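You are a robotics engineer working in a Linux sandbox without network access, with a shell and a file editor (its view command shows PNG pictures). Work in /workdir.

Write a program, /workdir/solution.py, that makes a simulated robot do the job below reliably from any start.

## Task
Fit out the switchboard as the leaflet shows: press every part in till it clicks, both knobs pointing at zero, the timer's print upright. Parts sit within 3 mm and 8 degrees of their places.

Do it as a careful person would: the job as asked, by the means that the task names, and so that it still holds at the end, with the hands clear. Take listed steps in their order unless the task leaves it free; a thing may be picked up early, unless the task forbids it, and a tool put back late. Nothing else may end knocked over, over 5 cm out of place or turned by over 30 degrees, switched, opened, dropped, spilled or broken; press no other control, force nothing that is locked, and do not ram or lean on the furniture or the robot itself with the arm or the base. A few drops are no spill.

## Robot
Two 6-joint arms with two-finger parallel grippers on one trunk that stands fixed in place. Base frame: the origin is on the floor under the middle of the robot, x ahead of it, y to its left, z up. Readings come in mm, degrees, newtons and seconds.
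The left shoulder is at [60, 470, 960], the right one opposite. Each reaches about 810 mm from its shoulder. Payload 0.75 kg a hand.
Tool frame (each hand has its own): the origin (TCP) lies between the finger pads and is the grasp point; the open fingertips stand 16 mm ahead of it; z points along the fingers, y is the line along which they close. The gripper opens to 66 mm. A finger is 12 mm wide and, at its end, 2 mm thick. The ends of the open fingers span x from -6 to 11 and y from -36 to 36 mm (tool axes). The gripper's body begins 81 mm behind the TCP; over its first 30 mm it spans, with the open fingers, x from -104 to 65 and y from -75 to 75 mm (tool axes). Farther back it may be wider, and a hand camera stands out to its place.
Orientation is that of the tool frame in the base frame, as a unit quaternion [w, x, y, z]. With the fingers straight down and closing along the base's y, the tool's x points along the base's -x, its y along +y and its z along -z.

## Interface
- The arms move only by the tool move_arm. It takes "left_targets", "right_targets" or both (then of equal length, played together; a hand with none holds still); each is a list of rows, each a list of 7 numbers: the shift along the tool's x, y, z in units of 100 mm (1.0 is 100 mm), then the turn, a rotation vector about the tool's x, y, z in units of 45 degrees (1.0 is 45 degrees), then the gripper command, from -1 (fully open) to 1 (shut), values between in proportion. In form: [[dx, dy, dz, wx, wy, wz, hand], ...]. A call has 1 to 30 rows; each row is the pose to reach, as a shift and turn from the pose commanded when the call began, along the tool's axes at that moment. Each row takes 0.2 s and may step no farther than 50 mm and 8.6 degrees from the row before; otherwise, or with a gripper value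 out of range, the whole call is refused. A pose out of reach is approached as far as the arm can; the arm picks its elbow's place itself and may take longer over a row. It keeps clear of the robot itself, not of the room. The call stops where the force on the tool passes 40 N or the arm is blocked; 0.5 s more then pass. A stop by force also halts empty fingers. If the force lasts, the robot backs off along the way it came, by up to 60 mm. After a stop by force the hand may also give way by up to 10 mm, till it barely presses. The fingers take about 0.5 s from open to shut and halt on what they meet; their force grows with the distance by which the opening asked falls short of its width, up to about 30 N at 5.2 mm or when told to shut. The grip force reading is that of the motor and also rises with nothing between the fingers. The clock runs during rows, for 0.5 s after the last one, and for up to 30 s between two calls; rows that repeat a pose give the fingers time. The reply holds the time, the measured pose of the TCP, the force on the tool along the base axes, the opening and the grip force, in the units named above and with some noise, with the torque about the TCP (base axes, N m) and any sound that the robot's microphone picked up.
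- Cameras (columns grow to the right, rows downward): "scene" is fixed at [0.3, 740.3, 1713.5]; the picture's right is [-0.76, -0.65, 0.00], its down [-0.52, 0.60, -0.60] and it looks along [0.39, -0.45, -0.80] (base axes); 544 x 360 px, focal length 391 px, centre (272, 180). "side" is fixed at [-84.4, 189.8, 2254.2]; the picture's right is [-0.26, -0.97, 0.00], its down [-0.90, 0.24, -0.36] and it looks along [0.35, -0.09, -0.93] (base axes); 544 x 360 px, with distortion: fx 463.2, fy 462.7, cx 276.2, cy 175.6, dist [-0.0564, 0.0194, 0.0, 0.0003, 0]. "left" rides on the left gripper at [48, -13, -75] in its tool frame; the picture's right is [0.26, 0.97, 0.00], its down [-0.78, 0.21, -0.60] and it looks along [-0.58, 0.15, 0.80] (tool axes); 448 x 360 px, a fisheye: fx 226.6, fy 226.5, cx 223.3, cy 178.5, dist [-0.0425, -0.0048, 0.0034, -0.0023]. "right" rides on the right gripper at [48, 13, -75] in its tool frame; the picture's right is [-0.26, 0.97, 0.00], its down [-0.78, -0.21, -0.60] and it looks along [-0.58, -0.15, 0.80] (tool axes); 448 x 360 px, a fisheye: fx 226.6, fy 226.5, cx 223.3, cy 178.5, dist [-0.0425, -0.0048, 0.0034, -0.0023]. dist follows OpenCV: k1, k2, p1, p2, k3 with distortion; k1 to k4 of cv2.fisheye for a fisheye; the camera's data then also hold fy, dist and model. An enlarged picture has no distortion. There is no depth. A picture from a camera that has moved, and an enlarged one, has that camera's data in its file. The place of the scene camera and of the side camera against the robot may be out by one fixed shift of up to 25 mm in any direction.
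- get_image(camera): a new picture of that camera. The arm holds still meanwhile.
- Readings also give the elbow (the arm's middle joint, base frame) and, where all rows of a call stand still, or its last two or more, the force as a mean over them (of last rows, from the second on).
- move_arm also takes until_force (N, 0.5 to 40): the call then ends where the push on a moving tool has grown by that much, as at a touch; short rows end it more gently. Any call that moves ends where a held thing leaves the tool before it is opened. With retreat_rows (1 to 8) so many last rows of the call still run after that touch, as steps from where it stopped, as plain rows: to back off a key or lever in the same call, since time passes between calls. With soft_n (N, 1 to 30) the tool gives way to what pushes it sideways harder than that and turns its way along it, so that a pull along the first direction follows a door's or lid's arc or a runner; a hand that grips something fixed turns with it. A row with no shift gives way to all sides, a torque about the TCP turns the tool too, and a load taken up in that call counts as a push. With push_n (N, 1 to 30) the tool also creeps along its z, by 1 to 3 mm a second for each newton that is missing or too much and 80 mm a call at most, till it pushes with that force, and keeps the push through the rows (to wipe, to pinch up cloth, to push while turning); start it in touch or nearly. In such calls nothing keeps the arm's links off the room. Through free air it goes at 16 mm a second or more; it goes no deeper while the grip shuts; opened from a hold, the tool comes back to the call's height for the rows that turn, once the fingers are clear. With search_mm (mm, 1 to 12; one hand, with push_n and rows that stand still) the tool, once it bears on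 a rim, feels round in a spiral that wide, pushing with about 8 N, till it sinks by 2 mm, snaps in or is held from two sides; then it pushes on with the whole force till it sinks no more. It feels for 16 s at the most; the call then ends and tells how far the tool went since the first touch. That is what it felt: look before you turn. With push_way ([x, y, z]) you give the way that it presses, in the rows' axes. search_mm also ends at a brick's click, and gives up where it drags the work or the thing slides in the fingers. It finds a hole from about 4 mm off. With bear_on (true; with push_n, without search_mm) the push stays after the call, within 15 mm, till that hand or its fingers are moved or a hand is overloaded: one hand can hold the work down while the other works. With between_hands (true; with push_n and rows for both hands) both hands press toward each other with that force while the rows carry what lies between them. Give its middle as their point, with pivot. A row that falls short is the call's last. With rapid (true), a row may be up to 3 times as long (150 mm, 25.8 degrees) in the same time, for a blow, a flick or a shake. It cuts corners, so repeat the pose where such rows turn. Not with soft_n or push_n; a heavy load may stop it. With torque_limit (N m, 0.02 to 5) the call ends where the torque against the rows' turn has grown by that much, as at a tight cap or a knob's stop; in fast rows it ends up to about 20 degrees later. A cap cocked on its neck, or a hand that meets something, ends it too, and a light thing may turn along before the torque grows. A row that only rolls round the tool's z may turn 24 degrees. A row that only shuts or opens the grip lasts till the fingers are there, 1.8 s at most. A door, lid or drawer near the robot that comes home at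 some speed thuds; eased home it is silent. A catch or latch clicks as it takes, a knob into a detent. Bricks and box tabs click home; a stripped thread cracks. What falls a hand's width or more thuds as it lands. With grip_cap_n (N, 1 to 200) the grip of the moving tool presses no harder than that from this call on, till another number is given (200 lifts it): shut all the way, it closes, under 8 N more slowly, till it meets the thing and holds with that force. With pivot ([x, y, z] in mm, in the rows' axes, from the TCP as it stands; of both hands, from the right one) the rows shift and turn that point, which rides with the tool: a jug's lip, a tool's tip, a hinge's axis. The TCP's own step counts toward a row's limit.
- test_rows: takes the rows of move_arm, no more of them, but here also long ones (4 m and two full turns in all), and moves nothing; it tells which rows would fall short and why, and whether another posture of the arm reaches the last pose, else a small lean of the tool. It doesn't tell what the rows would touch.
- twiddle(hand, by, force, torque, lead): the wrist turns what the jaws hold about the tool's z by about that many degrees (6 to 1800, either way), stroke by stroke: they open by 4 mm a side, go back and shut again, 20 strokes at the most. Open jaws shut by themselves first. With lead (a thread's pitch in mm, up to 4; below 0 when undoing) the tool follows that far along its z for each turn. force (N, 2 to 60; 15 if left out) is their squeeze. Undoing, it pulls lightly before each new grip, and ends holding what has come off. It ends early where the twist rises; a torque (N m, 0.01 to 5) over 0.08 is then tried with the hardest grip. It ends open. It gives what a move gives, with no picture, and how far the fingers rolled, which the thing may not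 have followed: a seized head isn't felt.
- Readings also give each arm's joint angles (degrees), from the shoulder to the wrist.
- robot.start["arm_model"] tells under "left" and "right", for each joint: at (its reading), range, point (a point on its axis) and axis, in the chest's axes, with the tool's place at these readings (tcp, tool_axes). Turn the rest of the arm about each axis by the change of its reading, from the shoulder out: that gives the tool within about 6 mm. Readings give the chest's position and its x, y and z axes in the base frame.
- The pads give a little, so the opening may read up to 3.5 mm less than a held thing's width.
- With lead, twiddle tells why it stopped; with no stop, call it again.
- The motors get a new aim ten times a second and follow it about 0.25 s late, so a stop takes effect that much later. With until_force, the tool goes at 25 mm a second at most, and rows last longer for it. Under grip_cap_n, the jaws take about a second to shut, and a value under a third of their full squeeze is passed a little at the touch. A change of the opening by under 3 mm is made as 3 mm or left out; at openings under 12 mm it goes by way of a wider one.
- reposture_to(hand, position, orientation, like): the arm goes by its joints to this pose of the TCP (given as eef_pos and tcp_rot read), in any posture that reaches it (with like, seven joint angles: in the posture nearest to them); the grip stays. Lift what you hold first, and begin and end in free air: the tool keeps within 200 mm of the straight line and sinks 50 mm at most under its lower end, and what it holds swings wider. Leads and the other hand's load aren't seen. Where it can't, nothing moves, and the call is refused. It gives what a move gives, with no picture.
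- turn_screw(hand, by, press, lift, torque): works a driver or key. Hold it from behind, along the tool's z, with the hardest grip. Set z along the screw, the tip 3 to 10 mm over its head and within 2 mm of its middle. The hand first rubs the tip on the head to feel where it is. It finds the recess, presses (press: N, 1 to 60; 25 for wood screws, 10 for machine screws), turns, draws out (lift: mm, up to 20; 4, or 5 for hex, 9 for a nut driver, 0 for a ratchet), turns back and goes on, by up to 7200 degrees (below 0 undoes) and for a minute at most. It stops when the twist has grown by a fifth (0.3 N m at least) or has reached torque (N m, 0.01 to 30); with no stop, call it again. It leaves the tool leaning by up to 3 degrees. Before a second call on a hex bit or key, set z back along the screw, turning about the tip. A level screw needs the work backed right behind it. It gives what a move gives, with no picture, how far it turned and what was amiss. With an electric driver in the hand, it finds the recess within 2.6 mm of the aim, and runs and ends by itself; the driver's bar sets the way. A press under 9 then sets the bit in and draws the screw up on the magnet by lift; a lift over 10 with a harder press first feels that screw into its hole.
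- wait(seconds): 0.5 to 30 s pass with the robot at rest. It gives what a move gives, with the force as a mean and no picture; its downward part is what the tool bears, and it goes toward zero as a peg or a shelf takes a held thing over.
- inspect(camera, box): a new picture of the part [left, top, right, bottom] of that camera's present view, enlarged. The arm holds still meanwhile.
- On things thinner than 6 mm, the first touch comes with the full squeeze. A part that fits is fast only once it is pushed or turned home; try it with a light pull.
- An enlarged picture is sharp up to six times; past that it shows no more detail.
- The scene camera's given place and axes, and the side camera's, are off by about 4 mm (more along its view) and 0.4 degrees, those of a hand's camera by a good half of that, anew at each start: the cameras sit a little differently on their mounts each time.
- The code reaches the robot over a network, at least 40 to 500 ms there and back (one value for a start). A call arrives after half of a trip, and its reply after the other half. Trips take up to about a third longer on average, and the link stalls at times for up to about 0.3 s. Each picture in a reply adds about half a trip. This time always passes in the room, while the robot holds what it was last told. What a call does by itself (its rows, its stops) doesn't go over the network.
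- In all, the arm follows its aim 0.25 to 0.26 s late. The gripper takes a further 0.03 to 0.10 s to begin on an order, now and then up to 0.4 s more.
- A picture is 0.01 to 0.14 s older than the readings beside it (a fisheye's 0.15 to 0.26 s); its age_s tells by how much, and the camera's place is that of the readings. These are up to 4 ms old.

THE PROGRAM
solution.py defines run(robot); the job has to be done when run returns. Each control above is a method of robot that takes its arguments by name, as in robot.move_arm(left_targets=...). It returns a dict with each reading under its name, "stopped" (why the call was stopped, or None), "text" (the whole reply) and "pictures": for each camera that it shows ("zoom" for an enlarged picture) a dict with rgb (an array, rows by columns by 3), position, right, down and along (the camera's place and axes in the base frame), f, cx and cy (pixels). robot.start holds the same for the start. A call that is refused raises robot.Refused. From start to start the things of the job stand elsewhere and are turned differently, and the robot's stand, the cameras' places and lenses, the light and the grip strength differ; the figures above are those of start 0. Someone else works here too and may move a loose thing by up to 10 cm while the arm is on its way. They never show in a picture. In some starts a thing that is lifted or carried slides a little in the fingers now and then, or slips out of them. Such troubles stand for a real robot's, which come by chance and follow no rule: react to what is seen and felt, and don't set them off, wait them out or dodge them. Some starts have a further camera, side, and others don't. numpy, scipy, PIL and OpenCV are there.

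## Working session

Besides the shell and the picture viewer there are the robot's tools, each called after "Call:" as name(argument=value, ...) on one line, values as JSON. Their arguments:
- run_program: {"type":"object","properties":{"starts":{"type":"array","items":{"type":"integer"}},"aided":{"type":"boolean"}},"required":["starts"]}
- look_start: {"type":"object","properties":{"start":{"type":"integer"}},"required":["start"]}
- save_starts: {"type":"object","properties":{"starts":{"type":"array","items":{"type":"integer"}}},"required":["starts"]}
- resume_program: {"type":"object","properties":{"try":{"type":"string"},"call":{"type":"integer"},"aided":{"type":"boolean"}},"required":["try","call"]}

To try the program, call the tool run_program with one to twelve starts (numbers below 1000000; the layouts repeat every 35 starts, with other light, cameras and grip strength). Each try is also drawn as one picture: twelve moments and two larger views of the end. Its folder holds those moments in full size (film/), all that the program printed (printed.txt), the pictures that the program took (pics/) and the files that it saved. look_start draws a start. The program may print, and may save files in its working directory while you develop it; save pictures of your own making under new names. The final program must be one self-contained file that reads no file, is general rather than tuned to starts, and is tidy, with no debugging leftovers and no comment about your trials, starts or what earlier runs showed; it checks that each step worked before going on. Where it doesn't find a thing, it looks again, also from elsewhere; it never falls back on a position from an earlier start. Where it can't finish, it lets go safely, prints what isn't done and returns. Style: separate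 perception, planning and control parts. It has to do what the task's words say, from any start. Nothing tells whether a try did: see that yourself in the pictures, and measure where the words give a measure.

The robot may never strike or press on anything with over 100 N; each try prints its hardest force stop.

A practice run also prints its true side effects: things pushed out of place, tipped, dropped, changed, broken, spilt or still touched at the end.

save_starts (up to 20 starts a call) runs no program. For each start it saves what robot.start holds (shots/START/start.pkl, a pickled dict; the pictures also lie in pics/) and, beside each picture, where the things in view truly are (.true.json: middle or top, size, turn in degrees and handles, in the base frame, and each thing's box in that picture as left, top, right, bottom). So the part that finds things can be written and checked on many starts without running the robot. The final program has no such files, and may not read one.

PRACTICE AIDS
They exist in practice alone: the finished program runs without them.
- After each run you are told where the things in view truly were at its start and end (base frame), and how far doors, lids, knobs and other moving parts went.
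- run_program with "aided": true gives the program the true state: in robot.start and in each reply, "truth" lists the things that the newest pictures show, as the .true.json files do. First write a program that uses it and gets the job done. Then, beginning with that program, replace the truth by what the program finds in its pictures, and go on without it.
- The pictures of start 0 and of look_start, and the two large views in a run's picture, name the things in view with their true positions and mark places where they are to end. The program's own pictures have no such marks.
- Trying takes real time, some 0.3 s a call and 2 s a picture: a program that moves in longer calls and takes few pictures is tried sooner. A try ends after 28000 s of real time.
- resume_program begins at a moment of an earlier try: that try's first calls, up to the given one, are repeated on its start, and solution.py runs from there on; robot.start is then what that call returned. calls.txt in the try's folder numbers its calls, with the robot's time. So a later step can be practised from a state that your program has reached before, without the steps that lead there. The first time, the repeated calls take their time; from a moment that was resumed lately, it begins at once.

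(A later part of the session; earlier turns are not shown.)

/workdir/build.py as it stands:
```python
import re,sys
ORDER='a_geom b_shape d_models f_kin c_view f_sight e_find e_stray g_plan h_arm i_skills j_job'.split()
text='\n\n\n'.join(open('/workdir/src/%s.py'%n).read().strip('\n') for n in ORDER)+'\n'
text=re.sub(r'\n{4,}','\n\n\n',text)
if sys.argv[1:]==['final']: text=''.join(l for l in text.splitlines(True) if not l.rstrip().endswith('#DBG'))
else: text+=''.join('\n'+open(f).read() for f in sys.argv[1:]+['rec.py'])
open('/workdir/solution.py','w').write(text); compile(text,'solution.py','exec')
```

View /workdir/runs/034_start118/film.png

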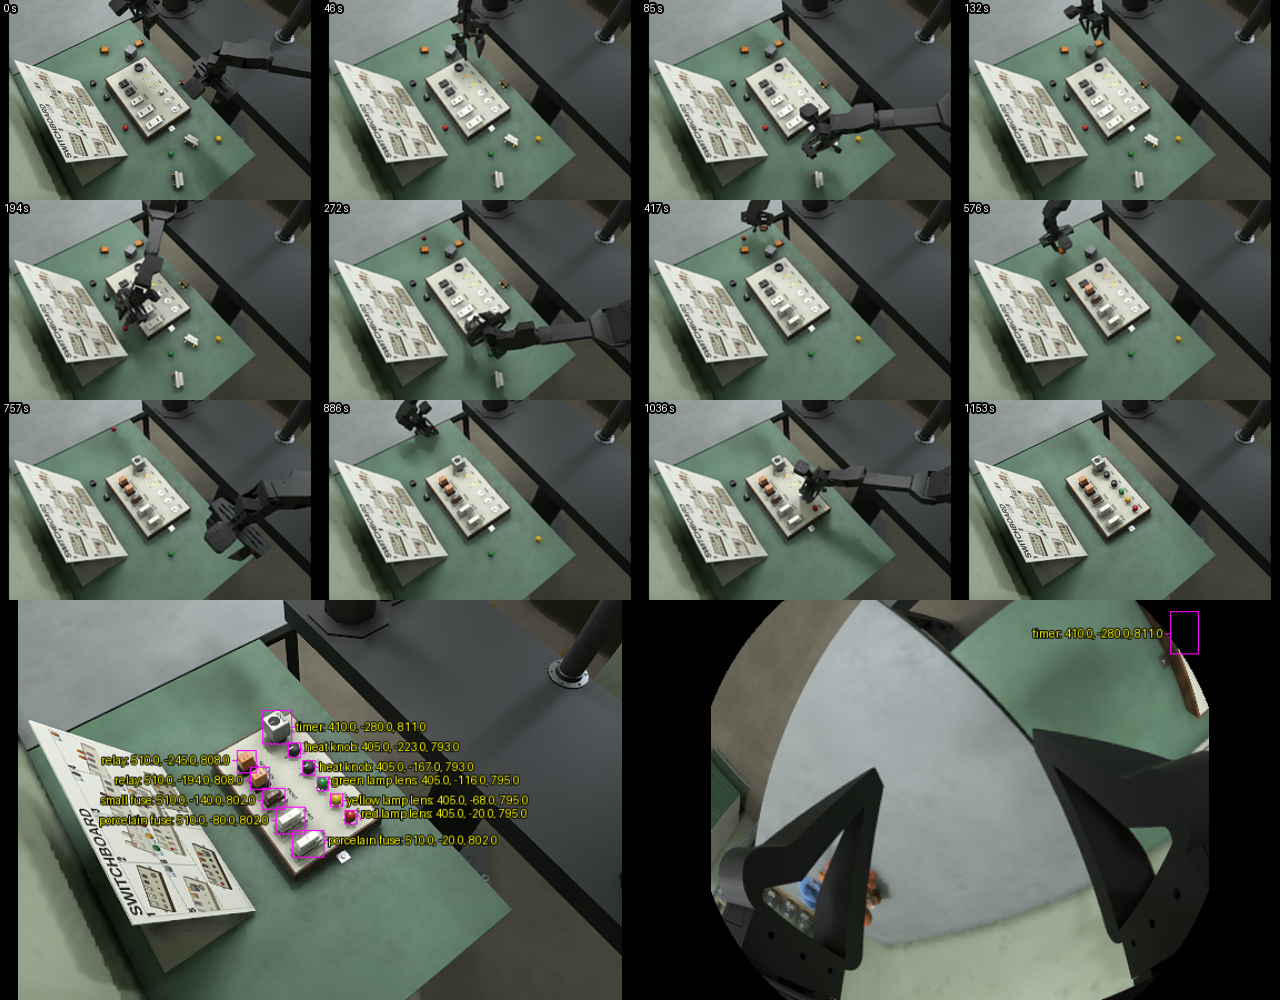

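```bash
cd /workdir && grep -A1 TROUBLE runs/034_start{63,110}/out.txt | grep Recov | cut -c1-150; echo; grep -nE "^==|TROUBLE|Recov|study red|at pick|width|put |leant|held 0" runs/034_start118/out.txt | awk '/== red lens/{f=1} f' | awk 'NR<12 || /red|TROUBLE|Recov/ || n-->0; /== red lens/{n=9}' | cut -c1-170 | head -80
```

```text
runs/034_start63/out.txt-Recovering from: the part lies wrongly in the fingers
runs/034_start63/out.txt-Recovering from: stopped in row 6 (left hand): the held thing left the tool; the commanded pose is now the measured one
runs/034_start110/out.txt-Recovering from: the part isn't where it was

19:== red lens right stops 1 rough   cost 1.6 width 22 z [ 0.5 -0.  -0.9] t=182
21:    at pick [-0.1 -0.3  1.2] [-0.7  1.  -3.7]
22:    width 21.6 22.5
23:    put [-1.3  1.2 -2.4] [ 2.7 -0.3  3. ]
24:    put [-1.5  0.8 -2.9] [2.2 0.9 8.4]
25:    put [-1.4  0.8 -3. ] [-3.1  0.9 13. ]
26:[16 c110]  study red lens right [ 439.9 -575.1  749.6] 0.88 err [-0.1 -9.1 -4.1] tilt 0/0 True
27:== porcelain fuse left stops 0    cost 2.9 width 58 z [-0.   0.8 -0.7] t=231
29:    at pick [ 1.6 -0.9  1.8] [ 0.7 -0.6  2.4]
30:    width 57.1 58
49:== porcelain fuse left stops 1    cost 8.9 width 58 z [-0.   1.  -0.3] t=289
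51:    at pick [-0.2  0.1 -1.2] [-11.1   5.8   3.1]
52:    width 57.1 58
56:    put [-0.7  1.6 -1.2] [-4.1  6.1  5.3]
57:    put [-0.5  1.4 -1.2] [-5.   7.   9.1]
58:== porcelain fuse right stops 0    cost 3.5 width 58 z [-0.   0.7 -0.8] t=323
60:    at pick [-1.1  0.9  0.4] [ 7.1 11.3 -7.1]
61:    width 57.1 58
80:== small fuse right stops 1    cost 5.7 width 44 z [-0.  1. -0.] t=377
82:    at pick [ 0.5 -0.7 -0.9] [-3.  -8.   4.7]
208:== red lens right stops 0    cost -0.3 width 23 z [-0.   0.2 -1. ] t=711
210:    at pick [0.3 0.8 1.8] [-15.4   6.9  20.9]
212:  TROUBLE c474 
213:Recovering from: stopped in row 1 (right hand): the force on the tool passed its limit at 40 N (the readings are from after the stop); the commanded pose is now the m
214:[77 c478]  study red lens right [ 440.5 -574.5  749.7] 0.11 err [ 67.5 -31.2  -2.9] tilt 179/90 True
215:[78 c494]  study red lens right [ 371.  -594.5  751.5] 0.56 err [-0.1 -8.5  0. ] tilt 0/90 True
216:== red lens right stops 0    cost -0.3 width 23 z [-0.1  0.2 -1. ] t=765
218:    at pick [-1.   0.6 -0.5] [-5.9  4.2  2.9]
219:    width 18.7 23
220:  TROUBLE c506 
221:Recovering from: the fingers didn't shut on the part
222:[80 c509]  study red lens right [ 369.1 -596.9  749.8] 0.62 err [-2.3 -8.7 -1.6] tilt 0/90 True
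223:== red lens right stops 0    cost -0.1 width 23 z [ 0.  0. -1.] t=783
225:    at pick [ 0.2 -0.2 -0. ] [ 0.1  0.1 -3.7]
226:    width 24.2 23
243:  TROUBLE c548 
244:Recovering from: the part isn't held as it should be
245:    put [0.7 0.1 0.8] [-5.1  1.6 14.7]
246:[88 c563]  study red lens right [ 362.9 -585.5  749.6] 0.55 err [-1.7 -6.  -1.9] tilt 89/90 True
247:[89 c565]  study red lens right [ 362.9 -585.5  749.6] 0.81 err [ 1.3 -5.8 -4.4] tilt 89/90 True
248:== red lens right stops 0    cost 2.3 width 23 z [-0.   0.7 -0.7] t=866
250:    at pick [0.7 0.8 0.9] [ 8.3  1.8 11.4]
251:    width 21.7 23
277:== yellow lens left stops 0    cost 0.8 width 23 z [-0.4 -0.2 -0.9] t=943
279:    at pick [ 0.4 -1.  -0.2] [ 3.1 -1.6  0.8]
280:    width 21.8 23
298:== green lens left stops 0    cost 1.8 width 23 z [ 0.1 -0.6 -0.8] t=1003
300:    at pick [-0.9 -0.2 -0.4] [-10.2   5.5   5.4]
301:    width 21.8 23
318:== knob right stops 0    cost -0.2 width 28 z [ 0.1 -0.2 -1. ] t=1048
```

```bash
cd /workdir && awk '/== yellow lens left stops 1 rough drag/{f=1} f' runs/034_start112/out.txt | head -75 | cut -c1-160
```

```text
== yellow lens left stops 1 rough drag  cost -0.8 width 14 z [ 0.2 -0.7 -0.7] t=164
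[14 c80]    see 0.79 [-0.9  0.3 -1.3] 0.1 err [ 2.9  4.1 -1.6] tilt 0/0
    on top [-0.1  0.5 -0.5] [-3.5  3.   6.6]
    draw [-0.5  0.2  0.1] [14.6 -8.8 -2.1]
    draw [-0.1  0.7 -1.4] [10.  -7.7 -3.7]
    draw [ -4.6   2.7 -11.5] [14.8 -7.5 -6.3]
[15 c96]  study yellow lens left [574.2  36.8 749.6] 0.72 err [ 4.   4.1 -2. ] tilt 0/0 True
== yellow lens left stops 1 rough   cost 16.4 width 22 z [ 0.2 -0.8 -0.6] t=200
[16 c98]    see 0.77 [-0.  -1.6 -0.8] 0.5 err [ 4.   2.6 -1.1] tilt 0/0
    at pick [ 2.9  2.3 19.6] [-5.   9.4 11.4]
  TROUBLE c106 
Recovering from: the hand doesn't get to the part
[17 c109]  study red lens left [614.5 132.1 749.7] 0.91 err [ 4.   3.2 -3.5] tilt 0/0 True
[18 c111]  study yellow lens left [586.   18.6 749.6] 0.74 err [ 3.5  3.6 -1.5] tilt 0/0 True
== yellow lens left stops 1 rough   cost 19.3 width 22 z [ 0.2 -0.8 -0.6] t=230
[19 c113]    see 0.76 [ 0.1 -0.3 -0.6] 0.4 err [ 3.7  3.3 -1. ] tilt 0/0
    at pick [ 5.4  1.4 14.4] [-8.4 14.4 11.2]
  TROUBLE c122 
Recovering from: the hand doesn't get to the part
[20 c125]  study red lens left [614.  132.2 749.7] 0.91 err [ 3.8  3.8 -3.4] tilt 0/0 True
[21 c127]  study yellow lens left [585.7  19.3 749.6] 0.73 err [ 3.2  3.7 -2.1] tilt 0/0 True
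== yellow lens left stops 1 rough   cost 20.0 width 22 z [ 0.2 -0.8 -0.6] t=262
[22 c129]    see 0.78 [ 0.6 -0.5 -0.7] 0.5 err [ 3.9  3.2 -1. ] tilt 0/0
    at pick [4.3 3.4 0.3] [10.4  5.1  3.9]
  TROUBLE c141 
Recovering from: the hand doesn't get to the part
[23 c144]  study red lens left [613.8 132.8 749.7] 0.92 err [ 4.1  3.1 -3.3] tilt 0/0 True
[24 c146]  study yellow lens left [585.9  19.2 749.6] 0.81 err [ 3.9  3.4 -1.9] tilt 0/0 True
== yellow lens left stops 1 rough   cost 16.0 width 22 z [ 0.2 -0.7 -0.7] t=297
[25 c148]    see 0.77 [-1.3  0.3 -0.3] 0.2 err [ 2.6  3.8 -0.7] tilt 0/0
    at pick [ 4.5  1.4 13.6] [-5.7 11.  10.2]
  TROUBLE c158 
Recovering from: the hand doesn't get to the part
[26 c161]  study red lens left [614.1 132.1 749.7] 0.91 err [ 3.9  3.  -3.2] tilt 0/0 True
[27 c163]  study yellow lens left [586.6  19.8 749.7] 0.79 err [ 3.7  3.3 -2. ] tilt 0/0 True
== yellow lens left stops 1 rough   cost 17.6 width 22 z [ 0.2 -0.7 -0.7] t=327
[28 c165]    see 0.79 [-1.   0.3 -0.5] 0.2 err [ 2.8  3.6 -0.8] tilt 0/0
    at pick [6.  2.1 6.9] [-3.2 11.4 13.2]
  TROUBLE c177 
Recovering from: the hand doesn't get to the part
[29 c180]  study red lens left [613.9 132.  749.7] 0.92 err [ 3.7  3.6 -3.7] tilt 0/0 True
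[30 c182]  study yellow lens left [586.8  19.6 749.6] 0.82 err [ 4.2  4.1 -1.9] tilt 0/0 True
== yellow lens left stops 1 rough drag  cost 5.1 width 14 z [ 0.2 -0.6 -0.7] t=358
[31 c184]    see 0.77 [-1.9  0.3 -2.1] 0.3 err [ 2.3  4.5 -2.5] tilt 0/0
    on top [ 2.1 -0.2  1.7] [1.  0.1 2.3]
    draw [-0.3  1.  -1.2] [12.9 -8.4 -3. ]
    draw [-0.9  3.5 -9.3] [13.1 -8.6 -5.4]
[32 c199]  study yellow lens left [575.4  39.  749.6] 0.81 err [ 3.2  3.  -2.4] tilt 0/0 True
== yellow lens left stops 1 rough   cost 10.4 width 22 z [ 0.1 -0.7 -0.7] t=383
[33 c201]    see 0.79 [ 0.6 -0.1 -0.4] 0.5 err [ 3.8  2.8 -0.8] tilt 0/0
    at pick [-1.5 -0.5 -1.2] [ 7.8 -5.2 -5.9]
    width 22.0 22.5
    put [ 0.4 -0.8  0.6] [-6.7  6.6 10.7]
[34 c226]  study yellow lens left [414.2 260.8 749.7] 0.84 err [ 4.2  0.8 -1. ] tilt 0/0 True
== porcelain fuse left stops 0    cost 2.9 width 58 z [-0.   0.8 -0.7] t=432
[35 c228]    see 0.90 [-1.3  0.3 -0.6] 0.6 err [ 2.9  1.8 -0.4] tilt 90/90
    at pick [ 0.4 -0.3 -0.7] [-2.7  4.3  3.9]
    width 57.0 58
[36 c238]    held 57.0 0.79 [ 0.7 -0.4 -0.7 -0.9 -0.4  0.3]
[37 c240]    held 57.0 0.84 [0. 0. 0. 0. 0. 0.]
[38 c242]    held 57.0 0.57 [0. 0. 0. 0. 0. 0.]
[39 c246]    held 57.0 0.62 [0. 0. 0. 0. 0. 0.]
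    board 0.70 [-1.1  1.7 -0.9  0.1 -0.   0.1]
    over [-1.6 -1.1  3. ]
    down [-2.1 -1.1 -0. ] [-7.4  5.8  7.4]
    rub -1.2 0.0 1.5 [-1.8  1.2 -0.1] [-7.2 -3.   7.7]
    rub -0.5 0.3 1.5 [-0.1  0.4 -2.2] [-8.   1.7  4.6]
    trial 5/0 [ 0.2  0.3 -3.7] [-2.1  0.7  6.7]
    trial 9/0 [ 0.5 -0.1 -7.7] [-8.3  4.6  9.4]
[40 c256]    held 57.0 0.65 [ 0.  -0.1  0.  -0.7 -0.   0. ]
    stands [-0.  -0.2  4.2 -0.9  0.3 -0. ]
      heard snap
    push 12 [ 0.2  0.1 -0.1] [ 4.  -2.6 12.5]
== porcelain fuse right stops 1    cost 7.9 width 58 z [-0.  1. -0.] t=480
[41 c263]    see 0.84 [ 0.2  0.1 -0.1] 0.7 err [3.7 1.8 0. ] tilt 89/90
```

```bash
cd /workdir && ls && wc -l src/*.py && cat mk.sh && ls runs | tail -15
```

```text
__pycache__
a1.txt
a2.txt
bad0.pkl
bad1.pkl
boards.pkl
build.py
chk.py
dd.py
dev.py
dropdata.py
ed.py
edit1.py
edit2.py
edit3.py
edit4.py
edit5.py
edit6.py
exp1.py
exp10.py
exp11.py
exp12.py
exp2.py
exp3.py
exp4.py
exp5.py
exp6.py
exp7.py
exp8.py
exp9.py
exp_lib.py
g1.pkl
held.pkl
hl.py
ins.py
kin.py
leaflets.pkl
lg.py
mk.sh
mkheld.py
o0.txt
o1
o1.txt
o2
o3
o4
out.txt
par.sh
pics
probe_lib.py
rec.py
runs
sh2.py
sheet.py
shots
solution.py
src
src_bak1
src_bak2
src_bak3
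src_bak4
src_bak5
src_bak6
src_bak7
start0
t1.py
t10.py
t11.py
t12.py
t13.py
t14.py
t2.py
t20.py
t21.py
t22.py
t23.py
t24.py
t25.py
t26.py
t3.py
t30.py
t31.py
t32.py
t4.out
t4.py
t40.py
t41.py
t42.py
t43.py
t44.py
t45.py
t46.py
t5.py
t50.py
t51.py
t6.py
t60.py
t61.py
t62.out
t62.py
t63.py
t64.py
t65.py
t66.py
t7.py
t70.py
t71.py
t72.py
t73.py
t74.py
t75.py
t76.py
t77.py
t8.py
t80.py
t81.py
t82.py
t83.py
t84.py
t85.py
t86.py
t87.py
t9.py
timers.pkl
tl.py
tools.py
trk.py
v
    74 src/a_geom.py
   122 src/b_shape.py
   136 src/c_view.py
   215 src/d_models.py
   355 src/e_find.py
    85 src/e_stray.py
    95 src/f_kin.py
    66 src/f_sight.py
   436 src/g_plan.py
   260 src/h_arm.py
   416 src/i_skills.py
   219 src/j_job.py
  2479 total
#!/bin/bash
cd /workdir; python3 build.py "$@"
033_start66
033_start68
033_start69
034_start106
034_start108
034_start110
034_start111
034_start112
034_start113
034_start115
034_start118
034_start119
034_start120
034_start63
034_start98
```

```bash
cd /workdir && cat src/j_job.py
```

```text
# ======================================================================================
# The job.
# ======================================================================================

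class Job:
    """Finds the parts, and fits them in the leaflet's order."""

    def __init__(self, robot):
        self.fitter = Fitter(robot)
        self.bench, self.planner = self.fitter.bench, self.fitter.planner
        self.unfound = []       # the kinds that were still missing after the last search

    def open_seats(self):
        return [(kind, seat) for kind, seat in SEATS
                if not any(part.home and part.seat is seat for part in self.bench.parts)]

    def loose(self):
        return [part for part in self.bench.parts if part.seat is None]

    def missing(self):
        """The kinds of which not all parts have been found."""
        return [kind for kind in KINDS if sum(part.kind is kind for part in self.bench.parts)
                < sum(wanted is kind for wanted, _ in SEATS)]

    # ---- Keeping track of the parts

    def adopt(self, kind, point):
        """Take note of the part of that kind near a point, if there is one that isn't known yet."""
        part = self.fitter.study(kind, point)
        if part and self.bench.has_room_for(part):
            self.bench.parts.append(part)

    def recheck(self, part):
        self.bench.parts.remove(part)
        self.adopt(part.kind, apply(grounded(part.kind, part.at), part.kind.middle))

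    def search_table(self, aside):
        """Look over the table for the leaflet and for the parts that are missing."""
        fitter, bench = self.fitter, self.bench
        arms = sorted(fitter.arms.values(), key=lambda arm: arm is not fitter.busy)
        sights = [sight for arm in arms for sight in fitter.overlook(arm, aside)]
        if bench.leaflet is None:
            leaflet, support = find_leaflet(sights, bench)
            print("leaflet %.2f" % support, leaflet[:3, 3], "board", bench.board[:3, 3])  #DBG
            bench.leaflet = leaflet if support > 0.4 else None
        spots = [spot for sight in sights for spot in spot_parts(whole_table(sight, bench), self.missing())]
        tried = []
        for _, kind, point in sorted(spots, key=lambda spot: -spot[0]):
            taken = [part.middle for part in bench.parts] + [at for other, at in tried if other is kind]
            if kind in self.missing() and all(np.linalg.norm((point - at)[:2]) > 25 for at in taken):
                tried.append((kind, point))
                self.adopt(kind, point)

    def search_strays(self):
        """Look for missing parts that have fallen on the board."""
        pairs = self.fitter.revisit()
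        _pk.dump(([[(s[0]._pic, s[1]) for s in p] for p in pairs], [(p.kind.name, p.at) for p in self.bench.parts], self.bench.board, [k.name for k in self.missing()]), open("pairs%d.pkl" % _CALLS[0], "wb"))  #DBG
        for point in changed_spots(pairs, self.bench.board)[:3] if pairs else ():
            fits = [(*locate_stray(pairs, self.bench, kind, point), kind) for kind in self.missing()]
            T, quality, kind = max(fits, key=lambda fit: fit[1], default=(None, 0, None))
            if quality > 0.17:
                print("  stray", kind.name, "%.2f" % quality, dbg_error(kind, T))  #DBG
                self.bench.parts.append(Part(kind, T, doubtful=True))

    def search(self):
        """Look for what is missing; if need be, again from elsewhere."""
        self.search_table(0)
        if self.missing():
            self.search_strays()
        for aside in (70, -60):
            if self.missing():
                self.search_table(aside)
        self.unfound = self.missing()

    # ---- Choosing moves

    def seat_for(self, part):
        return next(seat for kind, seat in self.open_seats() if kind is part.kind)

    def make_room(self, part):
        """A move that takes away a neighbour which keeps the hand from a part, or None."""
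        near = [other for other in self.loose() if 0 < np.linalg.norm(other.middle - part.middle) < 120]
        return self.next_move([other for other in near if np.isfinite(
            self.planner.take_costs(part, self.fitter.terrain(part, other))).any()], gently=True)

    def next_move(self, parts, seat=None, gently=False):
        """The best move toward a seat for any of some parts, or None; with no seat, a move to a free place."""
        def proper(part):
            return self.planner.plan(part, self.seat_for(part) if seat is None else seat, self.fitter.terrain(part),
                                     aside=seat is None or part.doubtful)

        def pinched(part, least_room=2):
            return self.planner.plan_pinch(part, self.seat_for(part), self.fitter.terrain(part), least_room)

        def dragged(part):
            return self.planner.plan_drag(part, seat, self.fitter.terrain(part)) if part.on_table else None

        last_resorts = (self.make_room, dragged, functools.partial(pinched, least_room=-3))
        for way in (proper, pinched) + (() if gently else last_resorts):
            moves = list(filter(None, map(way, parts)))
            if moves:
                return min(moves, key=lambda move: move.cost)
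        return None

    # ---- Doing them

    def perform(self, move):
        fitter, part, arm = self.fitter, move.part, self.fitter.arms[move.side]
        move.rough |= not part.on_table
        print("==", part.kind.name, move.side, "stops", move.stops, "rough" * move.rough, "drag" * move.drag, "doubtful" * int(part.doubtful), "cost %.1f" % move.cost, "width %.0f" % move.grasp.width, "z", move.grasp.tool[:3, 2], "t=%d" % _CLOCK[0])  #DBG
        if move.drag:
            fitter.drag(move)
        elif fitter.pick(move):
            fitter.carry(arm, move)
            if not move.stops:
                fitter.plug_in(arm, move)
                return
            fitter.put_down(arm, move.put)
        else:
            return
        if move.rough or part.doubtful:
            self.recheck(part)

    def recover(self):
        """After a trouble: shun the pose that led to it, free the hand, and look again at the loose parts nearby."""
        fitter, arm = self.fitter, self.fitter.busy
        if arm is None:
            return
        if fitter.goal:
            self.planner.shunned.append(fitter.goal)
        held, where = arm.load, arm.tool[:3, 3]
        fitter.free_hand()
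        fitter.goal = None
        for kind, seat in self.open_seats():
            goal = self.bench.board @ seat
            if held and held.kind is kind and np.linalg.norm((held.at - goal)[:3, 3] * (1, 1, 0.6)) < 10:
                held.seat, held.at = seat, goal
        for part in self.loose():
            if part is held or np.linalg.norm((part.middle - where)[:2]) < 130:
                self.recheck(part)

    def attempt(self, step, *arguments):
        """Take a step, and recover if it goes wrong.  Tells whether there may be more for that step to do."""
        try:
            return bool(step(*arguments))
        except SETBACKS as setback:
            print("  TROUBLE", "c%d" % _CALLS[0], "" if isinstance(setback, Trouble) else _tb.format_exc(), end=" ")  #DBG
            print(f"Recovering from: {setback}")
        for _ in range(3):
            try:  #DBG
                self.recover(); break  #DBG
            except SETBACKS as trouble:  #DBG
                print("  TROUBLE in recovery", repr(trouble), "c%d" % _CALLS[0]); continue  #DBG
            with contextlib.suppress(*SETBACKS):
                self.recover()
                break
        return True

    def persist(self, tries, step, *arguments):
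        """Repeat a step till it has nothing more to do (True), or the tries are used up (False)."""
        return not all(self.attempt(step, *arguments) for _ in range(tries))

    # ---- The steps

    def get_bearings(self):
        """Find the board, calibrate both arms on it, and look for the parts."""
        fitter = self.fitter
        fitter.rest()
        for arm in fitter.arms.values():
            if arm.astray:
                arm.reset(arm.rest)
        fitter.find_board()
        for arm in sorted(fitter.arms.values(), key=lambda arm: arm is not fitter.busy):
            fitter.calibrate(arm)
        self.search()

    def clear_ahead(self):
        """Bring a part into the open that the fitted ones would put out of reach.  Tells whether it did."""
        fitted = [solid for kind, seat in SEATS for solid in Part(kind, self.bench.board @ seat).solids()]
        terrain = Terrain(self.bench.fixtures() + fitted)
        if self.missing() != self.unfound:
            self.search()
        move = self.next_move([part for part in self.loose() if np.isinf(self.planner.take_costs(part, terrain)).all()])
        if move:
            self.perform(move)
        return move is not None

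    def advance(self, kind, seat):
        """Make one move toward having a seat filled.  Tells whether there was one to make."""
        plugged = [part for part in self.bench.parts if part.seat is seat]
        if plugged and plugged[0].home:
            return False
        if plugged and not plugged[0].doubtful:
            self.fitter.press_home(plugged[0])
            return True
        if self.missing() != self.unfound or kind in self.unfound:
            self.search()
        move = (self.next_move([part for part in self.loose() if not part.on_table])
                or self.next_move(plugged or [part for part in self.loose() if part.kind is kind], seat))
        if move:
            self.perform(move)
        return move is not None

    def do(self):
        if self.persist(2, self.get_bearings):
            self.persist(10, self.clear_ahead)
            for _ in range(2):
                for kind, seat in self.open_seats():
                    self.persist(12, self.advance, kind, seat)
        self.persist(3, self.fitter.rest)


def run(robot):
    job = Job(robot)
    job.do()
    for kind, _ in job.open_seats():
        print(f"Not done: a {kind.name} isn't fitted")
```

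```bash
cd /workdir && cat src/i_skills.py
```

```text
# ======================================================================================
# Control: the skills that the job is made of.
# ======================================================================================

class Fitter:
    """Both arms at the bench: one works while the other rests."""

    # Where a hand looks over the table from: x, y outward, z, and its lean forward
    LOOKOUTS = ((400, 60, 1050, 25), (350, 60, 1030, -5), (370, 300, 1050, 0), (480, 300, 1050, 18))
    RUBS = ((-1.2, 2), (-3, 3), (-4, 4), (-2, 3))    # where each search for a seat's mouth starts, and its half width
    HELD_PUSHES = (12, 16, 20, 23)      # newtons; under more, a part would slide in the fingers
    TOP_PUSHES = (16, 22, 26, 30, 33, 38, 44, 50)

    def __init__(self, robot):
        self.arms = {side: Arm(robot, side) for side in SIDES}
        self.calibration = Calibration({side: arm.linkage for side, arm in self.arms.items()},
                                       {side: arm.given_mount for side, arm in self.arms.items()})
        for arm in self.arms.values():
            arm.calibration = self.calibration
        self.bench = Bench(self.calibration)
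        self.planner = Planner(self.arms, self.bench)
        self.busy = self.goal = None        # the arm at work, and the pose that it is making for
        self.bare_board = []                # (arm, joint angles, sight in the board's frame) from before the fitting

    def terrain(self, *without):
        return Terrain(self.bench.solids(without))

    def rest(self):
        if self.busy:
            self.busy.set_opening(FULL_OPENING)
            self.travel(self.busy, self.busy.rest)
            self.busy = None

    def travel(self, arm, q):
        """Bring an arm to some joint angles, clear of everything on the table."""
        if arm is not self.busy:
            self.rest()
            self.busy = arm
        load = apply(arm.hold, arm.load.kind.shape.corners) if arm.load else ()
        opening = max(arm.opening, (1 - arm.grip) / 2 * FULL_OPENING)
        way = self.planner.route(arm.side, arm.q, q, self.terrain(arm.load), opening, load)
        if way is None:
            raise Trouble("no free way")
        arm.play([point - arm.lag(point, 0) for point in way + [q]])
        if arm.astray or abs(arm.q - q).max() > 2:
            print("      travel miss", arm.q - q)  #DBG
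            arm.reset(q - arm.lag(q, 0))

    def hover(self, arm, tool):
        self.goal = (arm.side, tool)
        self.travel(arm, arm.joints_for(shift(0, 0, HOVER) @ tool))

    # ---- Looking

    def find_board(self):
        """Find the board roughly, from high over the table."""
        for (x, y), arm in itertools.product(((370, 110), (400, -30), (350, 250)), self.arms.values()):
            self.rest()
            self.busy = arm
            q = arm.joints_for(shift(x, arm.outward * y, 1040) @ turn("y", -5) @ DOWN)
            arm.play([q, q])
            sight = arm.look()
            T, support, _ = search_board(sight)
            print(arm.side, "board %.2f" % support, T[:3, 3])  #DBG
            if support > 0.45:
                self.calibration.add(arm.side, arm.q, inverse(sight[1]) @ T, np.diag(np.repeat([10, 3], 3)) ** 2)
                return
        raise Trouble("the board isn't in sight")

    def calibrate(self, arm):
        """Measure an arm's errors from how its camera sees the board in many postures."""
        supports = []  #DBG
        for q in self.planner.calibration_poses(arm, self.terrain(), 7):
            self.travel(arm, q)
            sight = arm.look()
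            T, support, spread = fit_shape([sight], BOARD, self.bench.board, (8, 8, 8, 2, 2, 2), (14, 9, 5, 3, 2))
            if support < 0.5:
                T, support, spread = search_board(sight)
            supports.append(support)  #DBG
            if support > 0.45:
                self.calibration.add(arm.side, arm.q, inverse(sight[1]) @ T, spread)
                self.bare_board.append((arm, q, (sight[0], inverse(T) @ sight[1], sight[2])))
        print("   ", np.array(supports), self.calibration._arm(arm.side)[:6], self.calibration.values[2])  #DBG
        if self.calibration.agreeing(arm.side) < 4:
            raise Trouble("the sightings of the board don't agree")

    def overlook(self, arm, aside=0.0):
        """Sights of the table from an arm's lookouts."""
        sights = []
        for x, y, z, lean in self.LOOKOUTS:
            tool = shift(x, arm.outward * (y + aside) + self.bench.board[1, 3] / 2, z) @ turn("y", -lean) @ DOWN
            q, cost = self.planner.free_poses(arm, tool[None], self.terrain(), 3)
            if np.isfinite(cost[0]):
                arm.set_opening(FULL_OPENING)
                self.travel(arm, q[0])
                sights.append(arm.look())
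        return sights

    def revisit(self):
        """Pairs of sights of the board: when it was bare, and now, less the parts that are known to be on it."""
        pairs, board = [], self.bench.board
        for arm, q, before in sorted(self.bare_board, key=lambda visit: visit[0] is not self.busy):
            with contextlib.suppress(Trouble):
                arm.set_opening(FULL_OPENING)
                self.travel(arm, q)
                view, camera, covered = sight = arm.look()
                T = fit_shape([sight], BOARD, board, (3, 3, 3, 1, 1, 1), (8, 5, 3, 2))[0]
                now = (view, board @ inverse(T) @ camera, covered)
                for part in self.bench.parts:
                    now = now if part.on_table else covered_by(now, part.kind.shape, part.at, 4, behind=True)
                pairs.append(((before[0], board @ before[1], before[2]), now))
        return pairs

    def study(self, kind, point):
        """The part of that kind near a point, from close looks, or None if there is none."""
        part, facing, eyes, doubt = None, None, [], 1.0
        for _ in range(4):
            viewpoint = self.planner.viewpoint(point, self.terrain(), eyes, facing)
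            if viewpoint is None:
                break
            arm, q = viewpoint
            arm.set_opening(FULL_OPENING)
            self.travel(arm, q)
            sight = arm.look(point, kind.radius + 35)
            eyes.append(sight[1][:3, 3])
            T, quality = Closeup(sight, self.bench, kind, point).locate()
            dbg_save("study %s %.2f" % (kind.name, quality), sight, (kind.shape, T))  #DBG
            print("  study", kind.name, arm.side, point, "%.2f" % quality, dbg_error(kind, T), marks_show(sight, kind, T))  #DBG
            if quality > 0.55:
                part = Part(kind, grounded(kind, T), doubtful=not marks_show(sight, kind, T))
                point, facing, doubt = part.middle, T[:3, 2], 0.0
                if not part.doubtful:
                    break
            else:
                facing, doubt = None, doubt + (1.0 if quality < 0.27 else 0.4)
                if doubt >= 2:
                    return None
        return part

    def see_loose(self, arm, part):
        """The pose of a part on the table, as a hand over it sees it."""
        closeup = Closeup(arm.look(part.middle, part.kind.radius + 25), self.bench, part.kind, part.middle)
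        guesses = [part.at] + closeup.guesses(settled_attitudes(part.kind, part.at))
        T, quality = max(map(closeup.fit, guesses), key=lambda fit: fit[1])
        dbg_save("pick %.2f" % quality, closeup.sight, (part.kind.shape, T))  #DBG
        print("    see %.2f" % quality, (T - part.at)[:3, 3], "%.1f" % gap(T, part.at)[1], dbg_error(part.kind, T))  #DBG
        if quality < 0.45:
            raise Trouble("the part isn't where it was")
        return T

    def see_load(self, arm):
        """Measure how the part lies in the fingers; gives the sight."""
        before = arm.hold  #DBG
        kind, mount = arm.load.kind, self.calibration.mount(arm.side)
        sight = arm.look(apply(arm.tool @ arm.hold, kind.middle - (0, 0, 6)), kind.radius + 18)
        in_hand = (sight[0], mount, finger_cover(mount, arm.opening + 1.6, 0))
        if arm.likeness is None:
            arm.likeness = Likeness(in_hand, kind, arm.hold)
            arm.hold, support = arm.likeness.hold, arm.likeness.support
        else:
            arm.hold, support = arm.likeness.track(in_hand)
        if kind is KNOB:
            arm.hold = arm.hold @ turn("z", read_pointer(in_hand, arm.hold) or 0)
        dbg_save("held %.2f" % support, sight, (kind.shape, arm.tool @ arm.hold))  #DBG
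        print("    held %.1f %.2f" % (arm.opening, support), pose_step(inverse(before) @ arm.hold))  #DBG
        if support < 0.35:
            raise Trouble("the part isn't held as it should be")
        return sight

    def see_board(self, sights, guess, kind, at):
        """The board's pose as it shows in some sights, in which a part hides some of it."""
        T, support, _ = fit_shape([covered_by(sight, kind.shape, at) for sight in sights], BOARD, guess,
                                  (3, 3, 3, 1, 1, 1), (8, 5, 3, 2))
        print("    board %.2f" % support, pose_step(inverse(guess) @ T))  #DBG
        return T if support > 0.35 else guess

    def see_seated(self, arm, part):
        """A plugged part's seat as a hand over it sees it, and how far the part is from home (None if unseen)."""
        board, kind = self.bench.board, part.kind
        sights = [arm.look(), arm.look(apply(board @ part.seat, kind.middle), kind.radius + 20)]
        goal = self.see_board(sights, board, kind, board @ part.seat) @ part.seat
        T, support = fit_seated(sights[1], kind, goal)
        dbg_save("seat %.2f" % support, sights[1], (kind.shape, T), (BOARD, goal @ inverse(part.seat)))  #DBG
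        error = pose_step(inverse(goal) @ T)
        print("    seat %.2f" % support, error)  #DBG
        return goal, error if support > 0.5 and np.linalg.norm(error[:2]) < 4 else None

    # ---- Handling

    def pick(self, move):
        """Take a part.  Where it isn't quite as it was thought to be, only that is noted, and False given."""
        arm, part, grasp = self.arms[move.side], move.part, move.grasp
        arm.set_opening(grasp.wide)
        self.hover(arm, part.at @ grasp.tool)
        if part.on_table:
            T = self.see_loose(arm, part)
            distance, angle = gap(part.at, grounded(part.kind, T))
            part.at = grounded(part.kind, T)
            if distance > 12 or angle > 7:
                return False
        elif part.seat is None:
            T = self.see_board([arm.look()], self.bench.board, part.kind, part.at) @ inverse(self.bench.board) @ part.at
        else:
            goal, error = self.see_seated(arm, part)
            T = shift(0, 0, part.kind.plug / 2 if error is None else error[2]) @ goal
        take = T @ grasp.tool
        arm.approach(take, 18, 1.5)
        if arm.lower_on(take, 1):
            arm.servo(take, 1.5, 3)
        print("    at pick", arm.miss(take), arm.force)  #DBG
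        if gap(arm.tool, take)[0] > 5:
            raise Trouble("the hand doesn't get to the part")
        self.grip(arm, move, T)
        arm.lift(HOVER)
        if arm.opening < 4:
            raise Trouble("the part has slipped out")
        if not move.rough:
            self.see_load(arm)
        return True

    def drag(self, move):
        """Drag a part along the table, for as long as the fingertips stay on its top."""
        arm, part, tips = self.arms[move.side], move.part, (2.5, 0, 16)
        arm.set_opening(FULL_OPENING)
        self.hover(arm, part.at @ move.grasp.tool)
        tool = pose(apply(self.see_loose(arm, part), part.kind.middle) - part.middle) @ part.at @ move.grasp.tool
        arm.move_fingers(move.grasp.width)
        arm.approach(tool, 6, 1.2)
        arm.lower_on(tool, -3)
        start, top = part.at, np.clip(arm.miss(tool, tips)[2], -1, 2)
        print("    on top", arm.miss(tool, tips), arm.force)  #DBG
        for moved in arm.draw(shift(0, 0, top) @ tool, tips, (move.put - start)[:3, 3], 5):
            part.at = shift(*moved[:2], 0) @ start
            if abs(moved[2]) > 6:
                break
        arm.lift(HOVER)

    def grip(self, arm, move, at):
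        """Shut the fingers on a part that is in that pose; they open again unless they have it as planned."""
        part, grasp = move.part, move.grasp
        arm.move_fingers(0)
        arm.load, arm.hold, arm.likeness = part, inverse(arm.tool) @ at, None
        arm.hold[1, 3] = inverse(grasp.tool)[1, 3]
        try:
            print("    width", arm.opening, grasp.width)  #DBG
            least, most = (-6, 14) if move.rough else (-3, 3)
            if not least < arm.opening + 1 - grasp.width < most:
                raise Trouble("the fingers didn't shut on the part")
            if not move.rough:
                self.see_load(arm)
        except Trouble:
            arm.load = None
            arm.move_fingers(grasp.wide)
            raise
        finally:
            part.seat = None

    def check_room(self, arm, move):
        """Make sure that the part is still well in the fingers, and that the hand has room where it is to go."""
        distance, angle = gap(inverse(arm.hold), move.grasp.tool)
        if distance > 3.5 or angle > 5:
            print("    off plan %.1f %.1f" % (distance, angle))  #DBG
            cost = self.planner.put_costs(arm, [shift(0, 0, 1.5) @ move.put], self.terrain(arm.load))[0]
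            if distance > 8 or angle > 16 or np.isinf(cost):
                raise Trouble("the part lies wrongly in the fingers")

    def carry(self, arm, move):
        """Bring the part in the hand over the place where it is to go."""
        if move.rough:
            self.hover(arm, move.put @ inverse(arm.hold))
            return
        self.check_room(arm, move)
        for _ in range(3):
            self.hover(arm, move.put @ inverse(arm.hold))
            self.see_load(arm)
            self.check_room(arm, move)
            if gap(arm.tool, shift(0, 0, HOVER) @ move.put @ inverse(arm.hold))[0] < 15:
                break

    def let_go(self, arm):
        arm.ease()
        arm.load.at = arm.tool @ arm.hold
        arm.move_fingers(arm.opening + 1 + 2 * RELEASE_ROOM)
        arm.load = None
        arm.lift(HOVER)

    def put_down(self, arm, place, anyhow=False):
        """Set the part in the hand down on the table, from over that place; with anyhow, wherever it comes to bear."""
        part, tool = arm.load, place @ inverse(arm.hold)
        if arm.lower(tool, 11, stage=7 if anyhow else 14):
            arm.servo(shift(0, 0, 8) @ tool, 2)
            lag = arm.steady_lag(tool)
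            for depth in range(2, 26, 2):
                arm.lower(tool, -depth, lag)
                print("    put", arm.miss(tool), arm.force)  #DBG
                if arm.miss(tool)[2] > 2.5 - depth:
                    break
        if arm.miss(tool)[2] > 6 and not anyhow:
            raise Trouble("something is in the way")
        self.let_go(arm)
        part.at = grounded(part.kind, part.at)

    def feel_in(self, arm, goal, start, width):
        """Set the part in the hand on the mouth of its seat, and rub it about there.  Tells whether it sank in."""
        kind = arm.load.kind
        tool, tip = shift(0, 0, kind.plug) @ goal @ inverse(arm.hold), apply(arm.hold, (0, 0, kind.bottom))
        top = 0.0
        for *aside, height in arm.rub(tool, tip, start, width):
            top = np.clip(height, top, 1.5)
            if height < -2.2 - 2 * max(np.hypot(*aside) - 2.2, 0):      # farther out, it sinks down a post's flank
                break
        for force, stir in ((5, 0), (kind.nudge, 0), (4, 3), (kind.nudge, 0), (4, 4), (kind.nudge, 0)):
            felt = arm.miss(tool, tip)
            if felt[2] > top - 0.9 or np.linalg.norm(felt[:2]) > 5:
                break
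            arm.bear(pose(felt) @ tool, tip, force, stir)
            print("    trial %d/%d" % (force, stir), arm.miss(tool, tip), arm.force)  #DBG
            if arm.clicked or arm.miss(tool, tip)[2] < top - kind.entry:
                return True
        return False

    def stands_in(self, arm, goal, proud):
        """Whether the part in the hand has truly sunk that near home, and not just slid or turned in the fingers."""
        if arm.clicked:
            return True
        self.see_load(arm)
        error = pose_step(inverse(goal) @ arm.tool @ arm.hold)
        print("    stands", error)  #DBG
        return error[2] < proud and np.linalg.norm(error[:2]) < 3.5 and np.linalg.norm(error[3:5]) < 8

    def push(self, arm, tool, point, forces):
        """Press down toward a pose, harder and harder, till something clicks or the tool is well past that."""
        with contextlib.suppress(Trouble):
            for force in forces:
                if not arm.clicked and arm.miss(tool, point)[2] > -4:
                    arm.bear(tool, point, force)
                    print("    push %d" % force, arm.miss(tool, point), arm.force)  #DBG

    def plug_in(self, arm, move):
        """Plug the part in the hand into its seat, from over that, and let go of it."""
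        part, kind, board = arm.load, arm.load.kind, self.bench.board
        place = inverse(board) @ move.put
        for start, width in self.RUBS:
            if not arm.lower(board @ place @ inverse(arm.hold), kind.plug + 7):
                raise Trouble("something is in the way")
            sights = [self.see_load(arm), arm.look()]
            self.check_room(arm, move)
            board = self.see_board(sights, board, kind, arm.tool @ arm.hold)
            goal, arm.clicked = board @ place, False
            if self.feel_in(arm, goal, start, width) and self.stands_in(arm, goal, kind.plug - kind.entry + 1.6):
                tool, origin = goal @ inverse(arm.hold), arm.hold[:3, 3]
                self.push(arm, pose(arm.miss(tool, origin) * [1, 1, 0]) @ tool, origin, self.HELD_PUSHES)
                if not kind.round or self.stands_in(arm, goal, 3.2):     # a cocked cap would fall off its post
                    part.seat = move.seat
                    self.let_go(arm)
                    self.judge(arm, part)
                    return
            arm.lift(22)
        raise Trouble("the part doesn't go in")

    def judge(self, arm, part):
        """Note whether a part that a hand has just left is home: it has clicked, and any marks point the right way."""
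        part.at = self.bench.board @ part.seat
        if part.kind.period == 360:
            error = self.see_seated(arm, part)[1]
            part.doubtful = error is not None and abs(error[5]) > 6
        part.home = arm.clicked and not part.doubtful

    def press_home(self, part):
        """Press on top of a part that is plugged in.  If it doesn't get home so, it has to come out again."""
        goal = self.bench.board @ part.seat
        press = self.planner.presses(apply(goal, (0, 0, part.kind.top)), self.terrain(part))
        if press is None:
            part.doubtful = True
            return
        arm, tool = press
        print("  press", arm.side, tool[:3, 2])  #DBG
        arm.set_opening(FULL_OPENING)
        self.hover(arm, tool)
        seen, error = self.see_seated(arm, part)
        tool, proud = seen @ inverse(goal) @ tool, part.kind.plug / 2 if error is None else max(error[2], 0)
        arm.move_fingers(0)
        arm.clicked, tips = False, (2.5, 0, 16)
        if arm.lower(tool, proud + 8):
            arm.servo(shift(0, 0, proud + 5) @ tool, 1.2)
            arm.lower_on(tool, proud - 2)
            self.push(arm, tool, tips, (8, 8))
            square = error is not None and np.linalg.norm(error[:3] * (2, 2, 1)) < 3.5
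            cocked = part.kind.round and not square and arm.miss(tool, tips)[2] > 3.2   # a hard push would flip it off
            self.push(arm, tool, tips, () if cocked else self.TOP_PUSHES)
        arm.lift(HOVER)
        arm.move_fingers(FULL_OPENING)
        self.judge(arm, part)
        part.doubtful = not part.home

    def free_hand(self):
        """Lift the working hand clear, and set down whatever it still holds; what is stuck fast is left where it is."""
        arm = self.busy
        last_place = arm.load and arm.tool @ arm.hold
        if arm.load and arm.load.seat is not None:
            self.let_go(arm)
        try:
            arm.lift(30)
        except Trouble:
            if arm.load and arm.opening > 1.5:
                self.let_go(arm)
        if arm.load and arm.opening <= 1.5:
            arm.load.at, arm.load = last_place, None
        if arm.load:
            place = self.planner.way_out(arm, self.terrain(arm.load))
            if place is None:
                raise Trouble("no place to put the part")
            self.hover(arm, place @ inverse(arm.hold))
            self.put_down(arm, place, anyhow=True)
```

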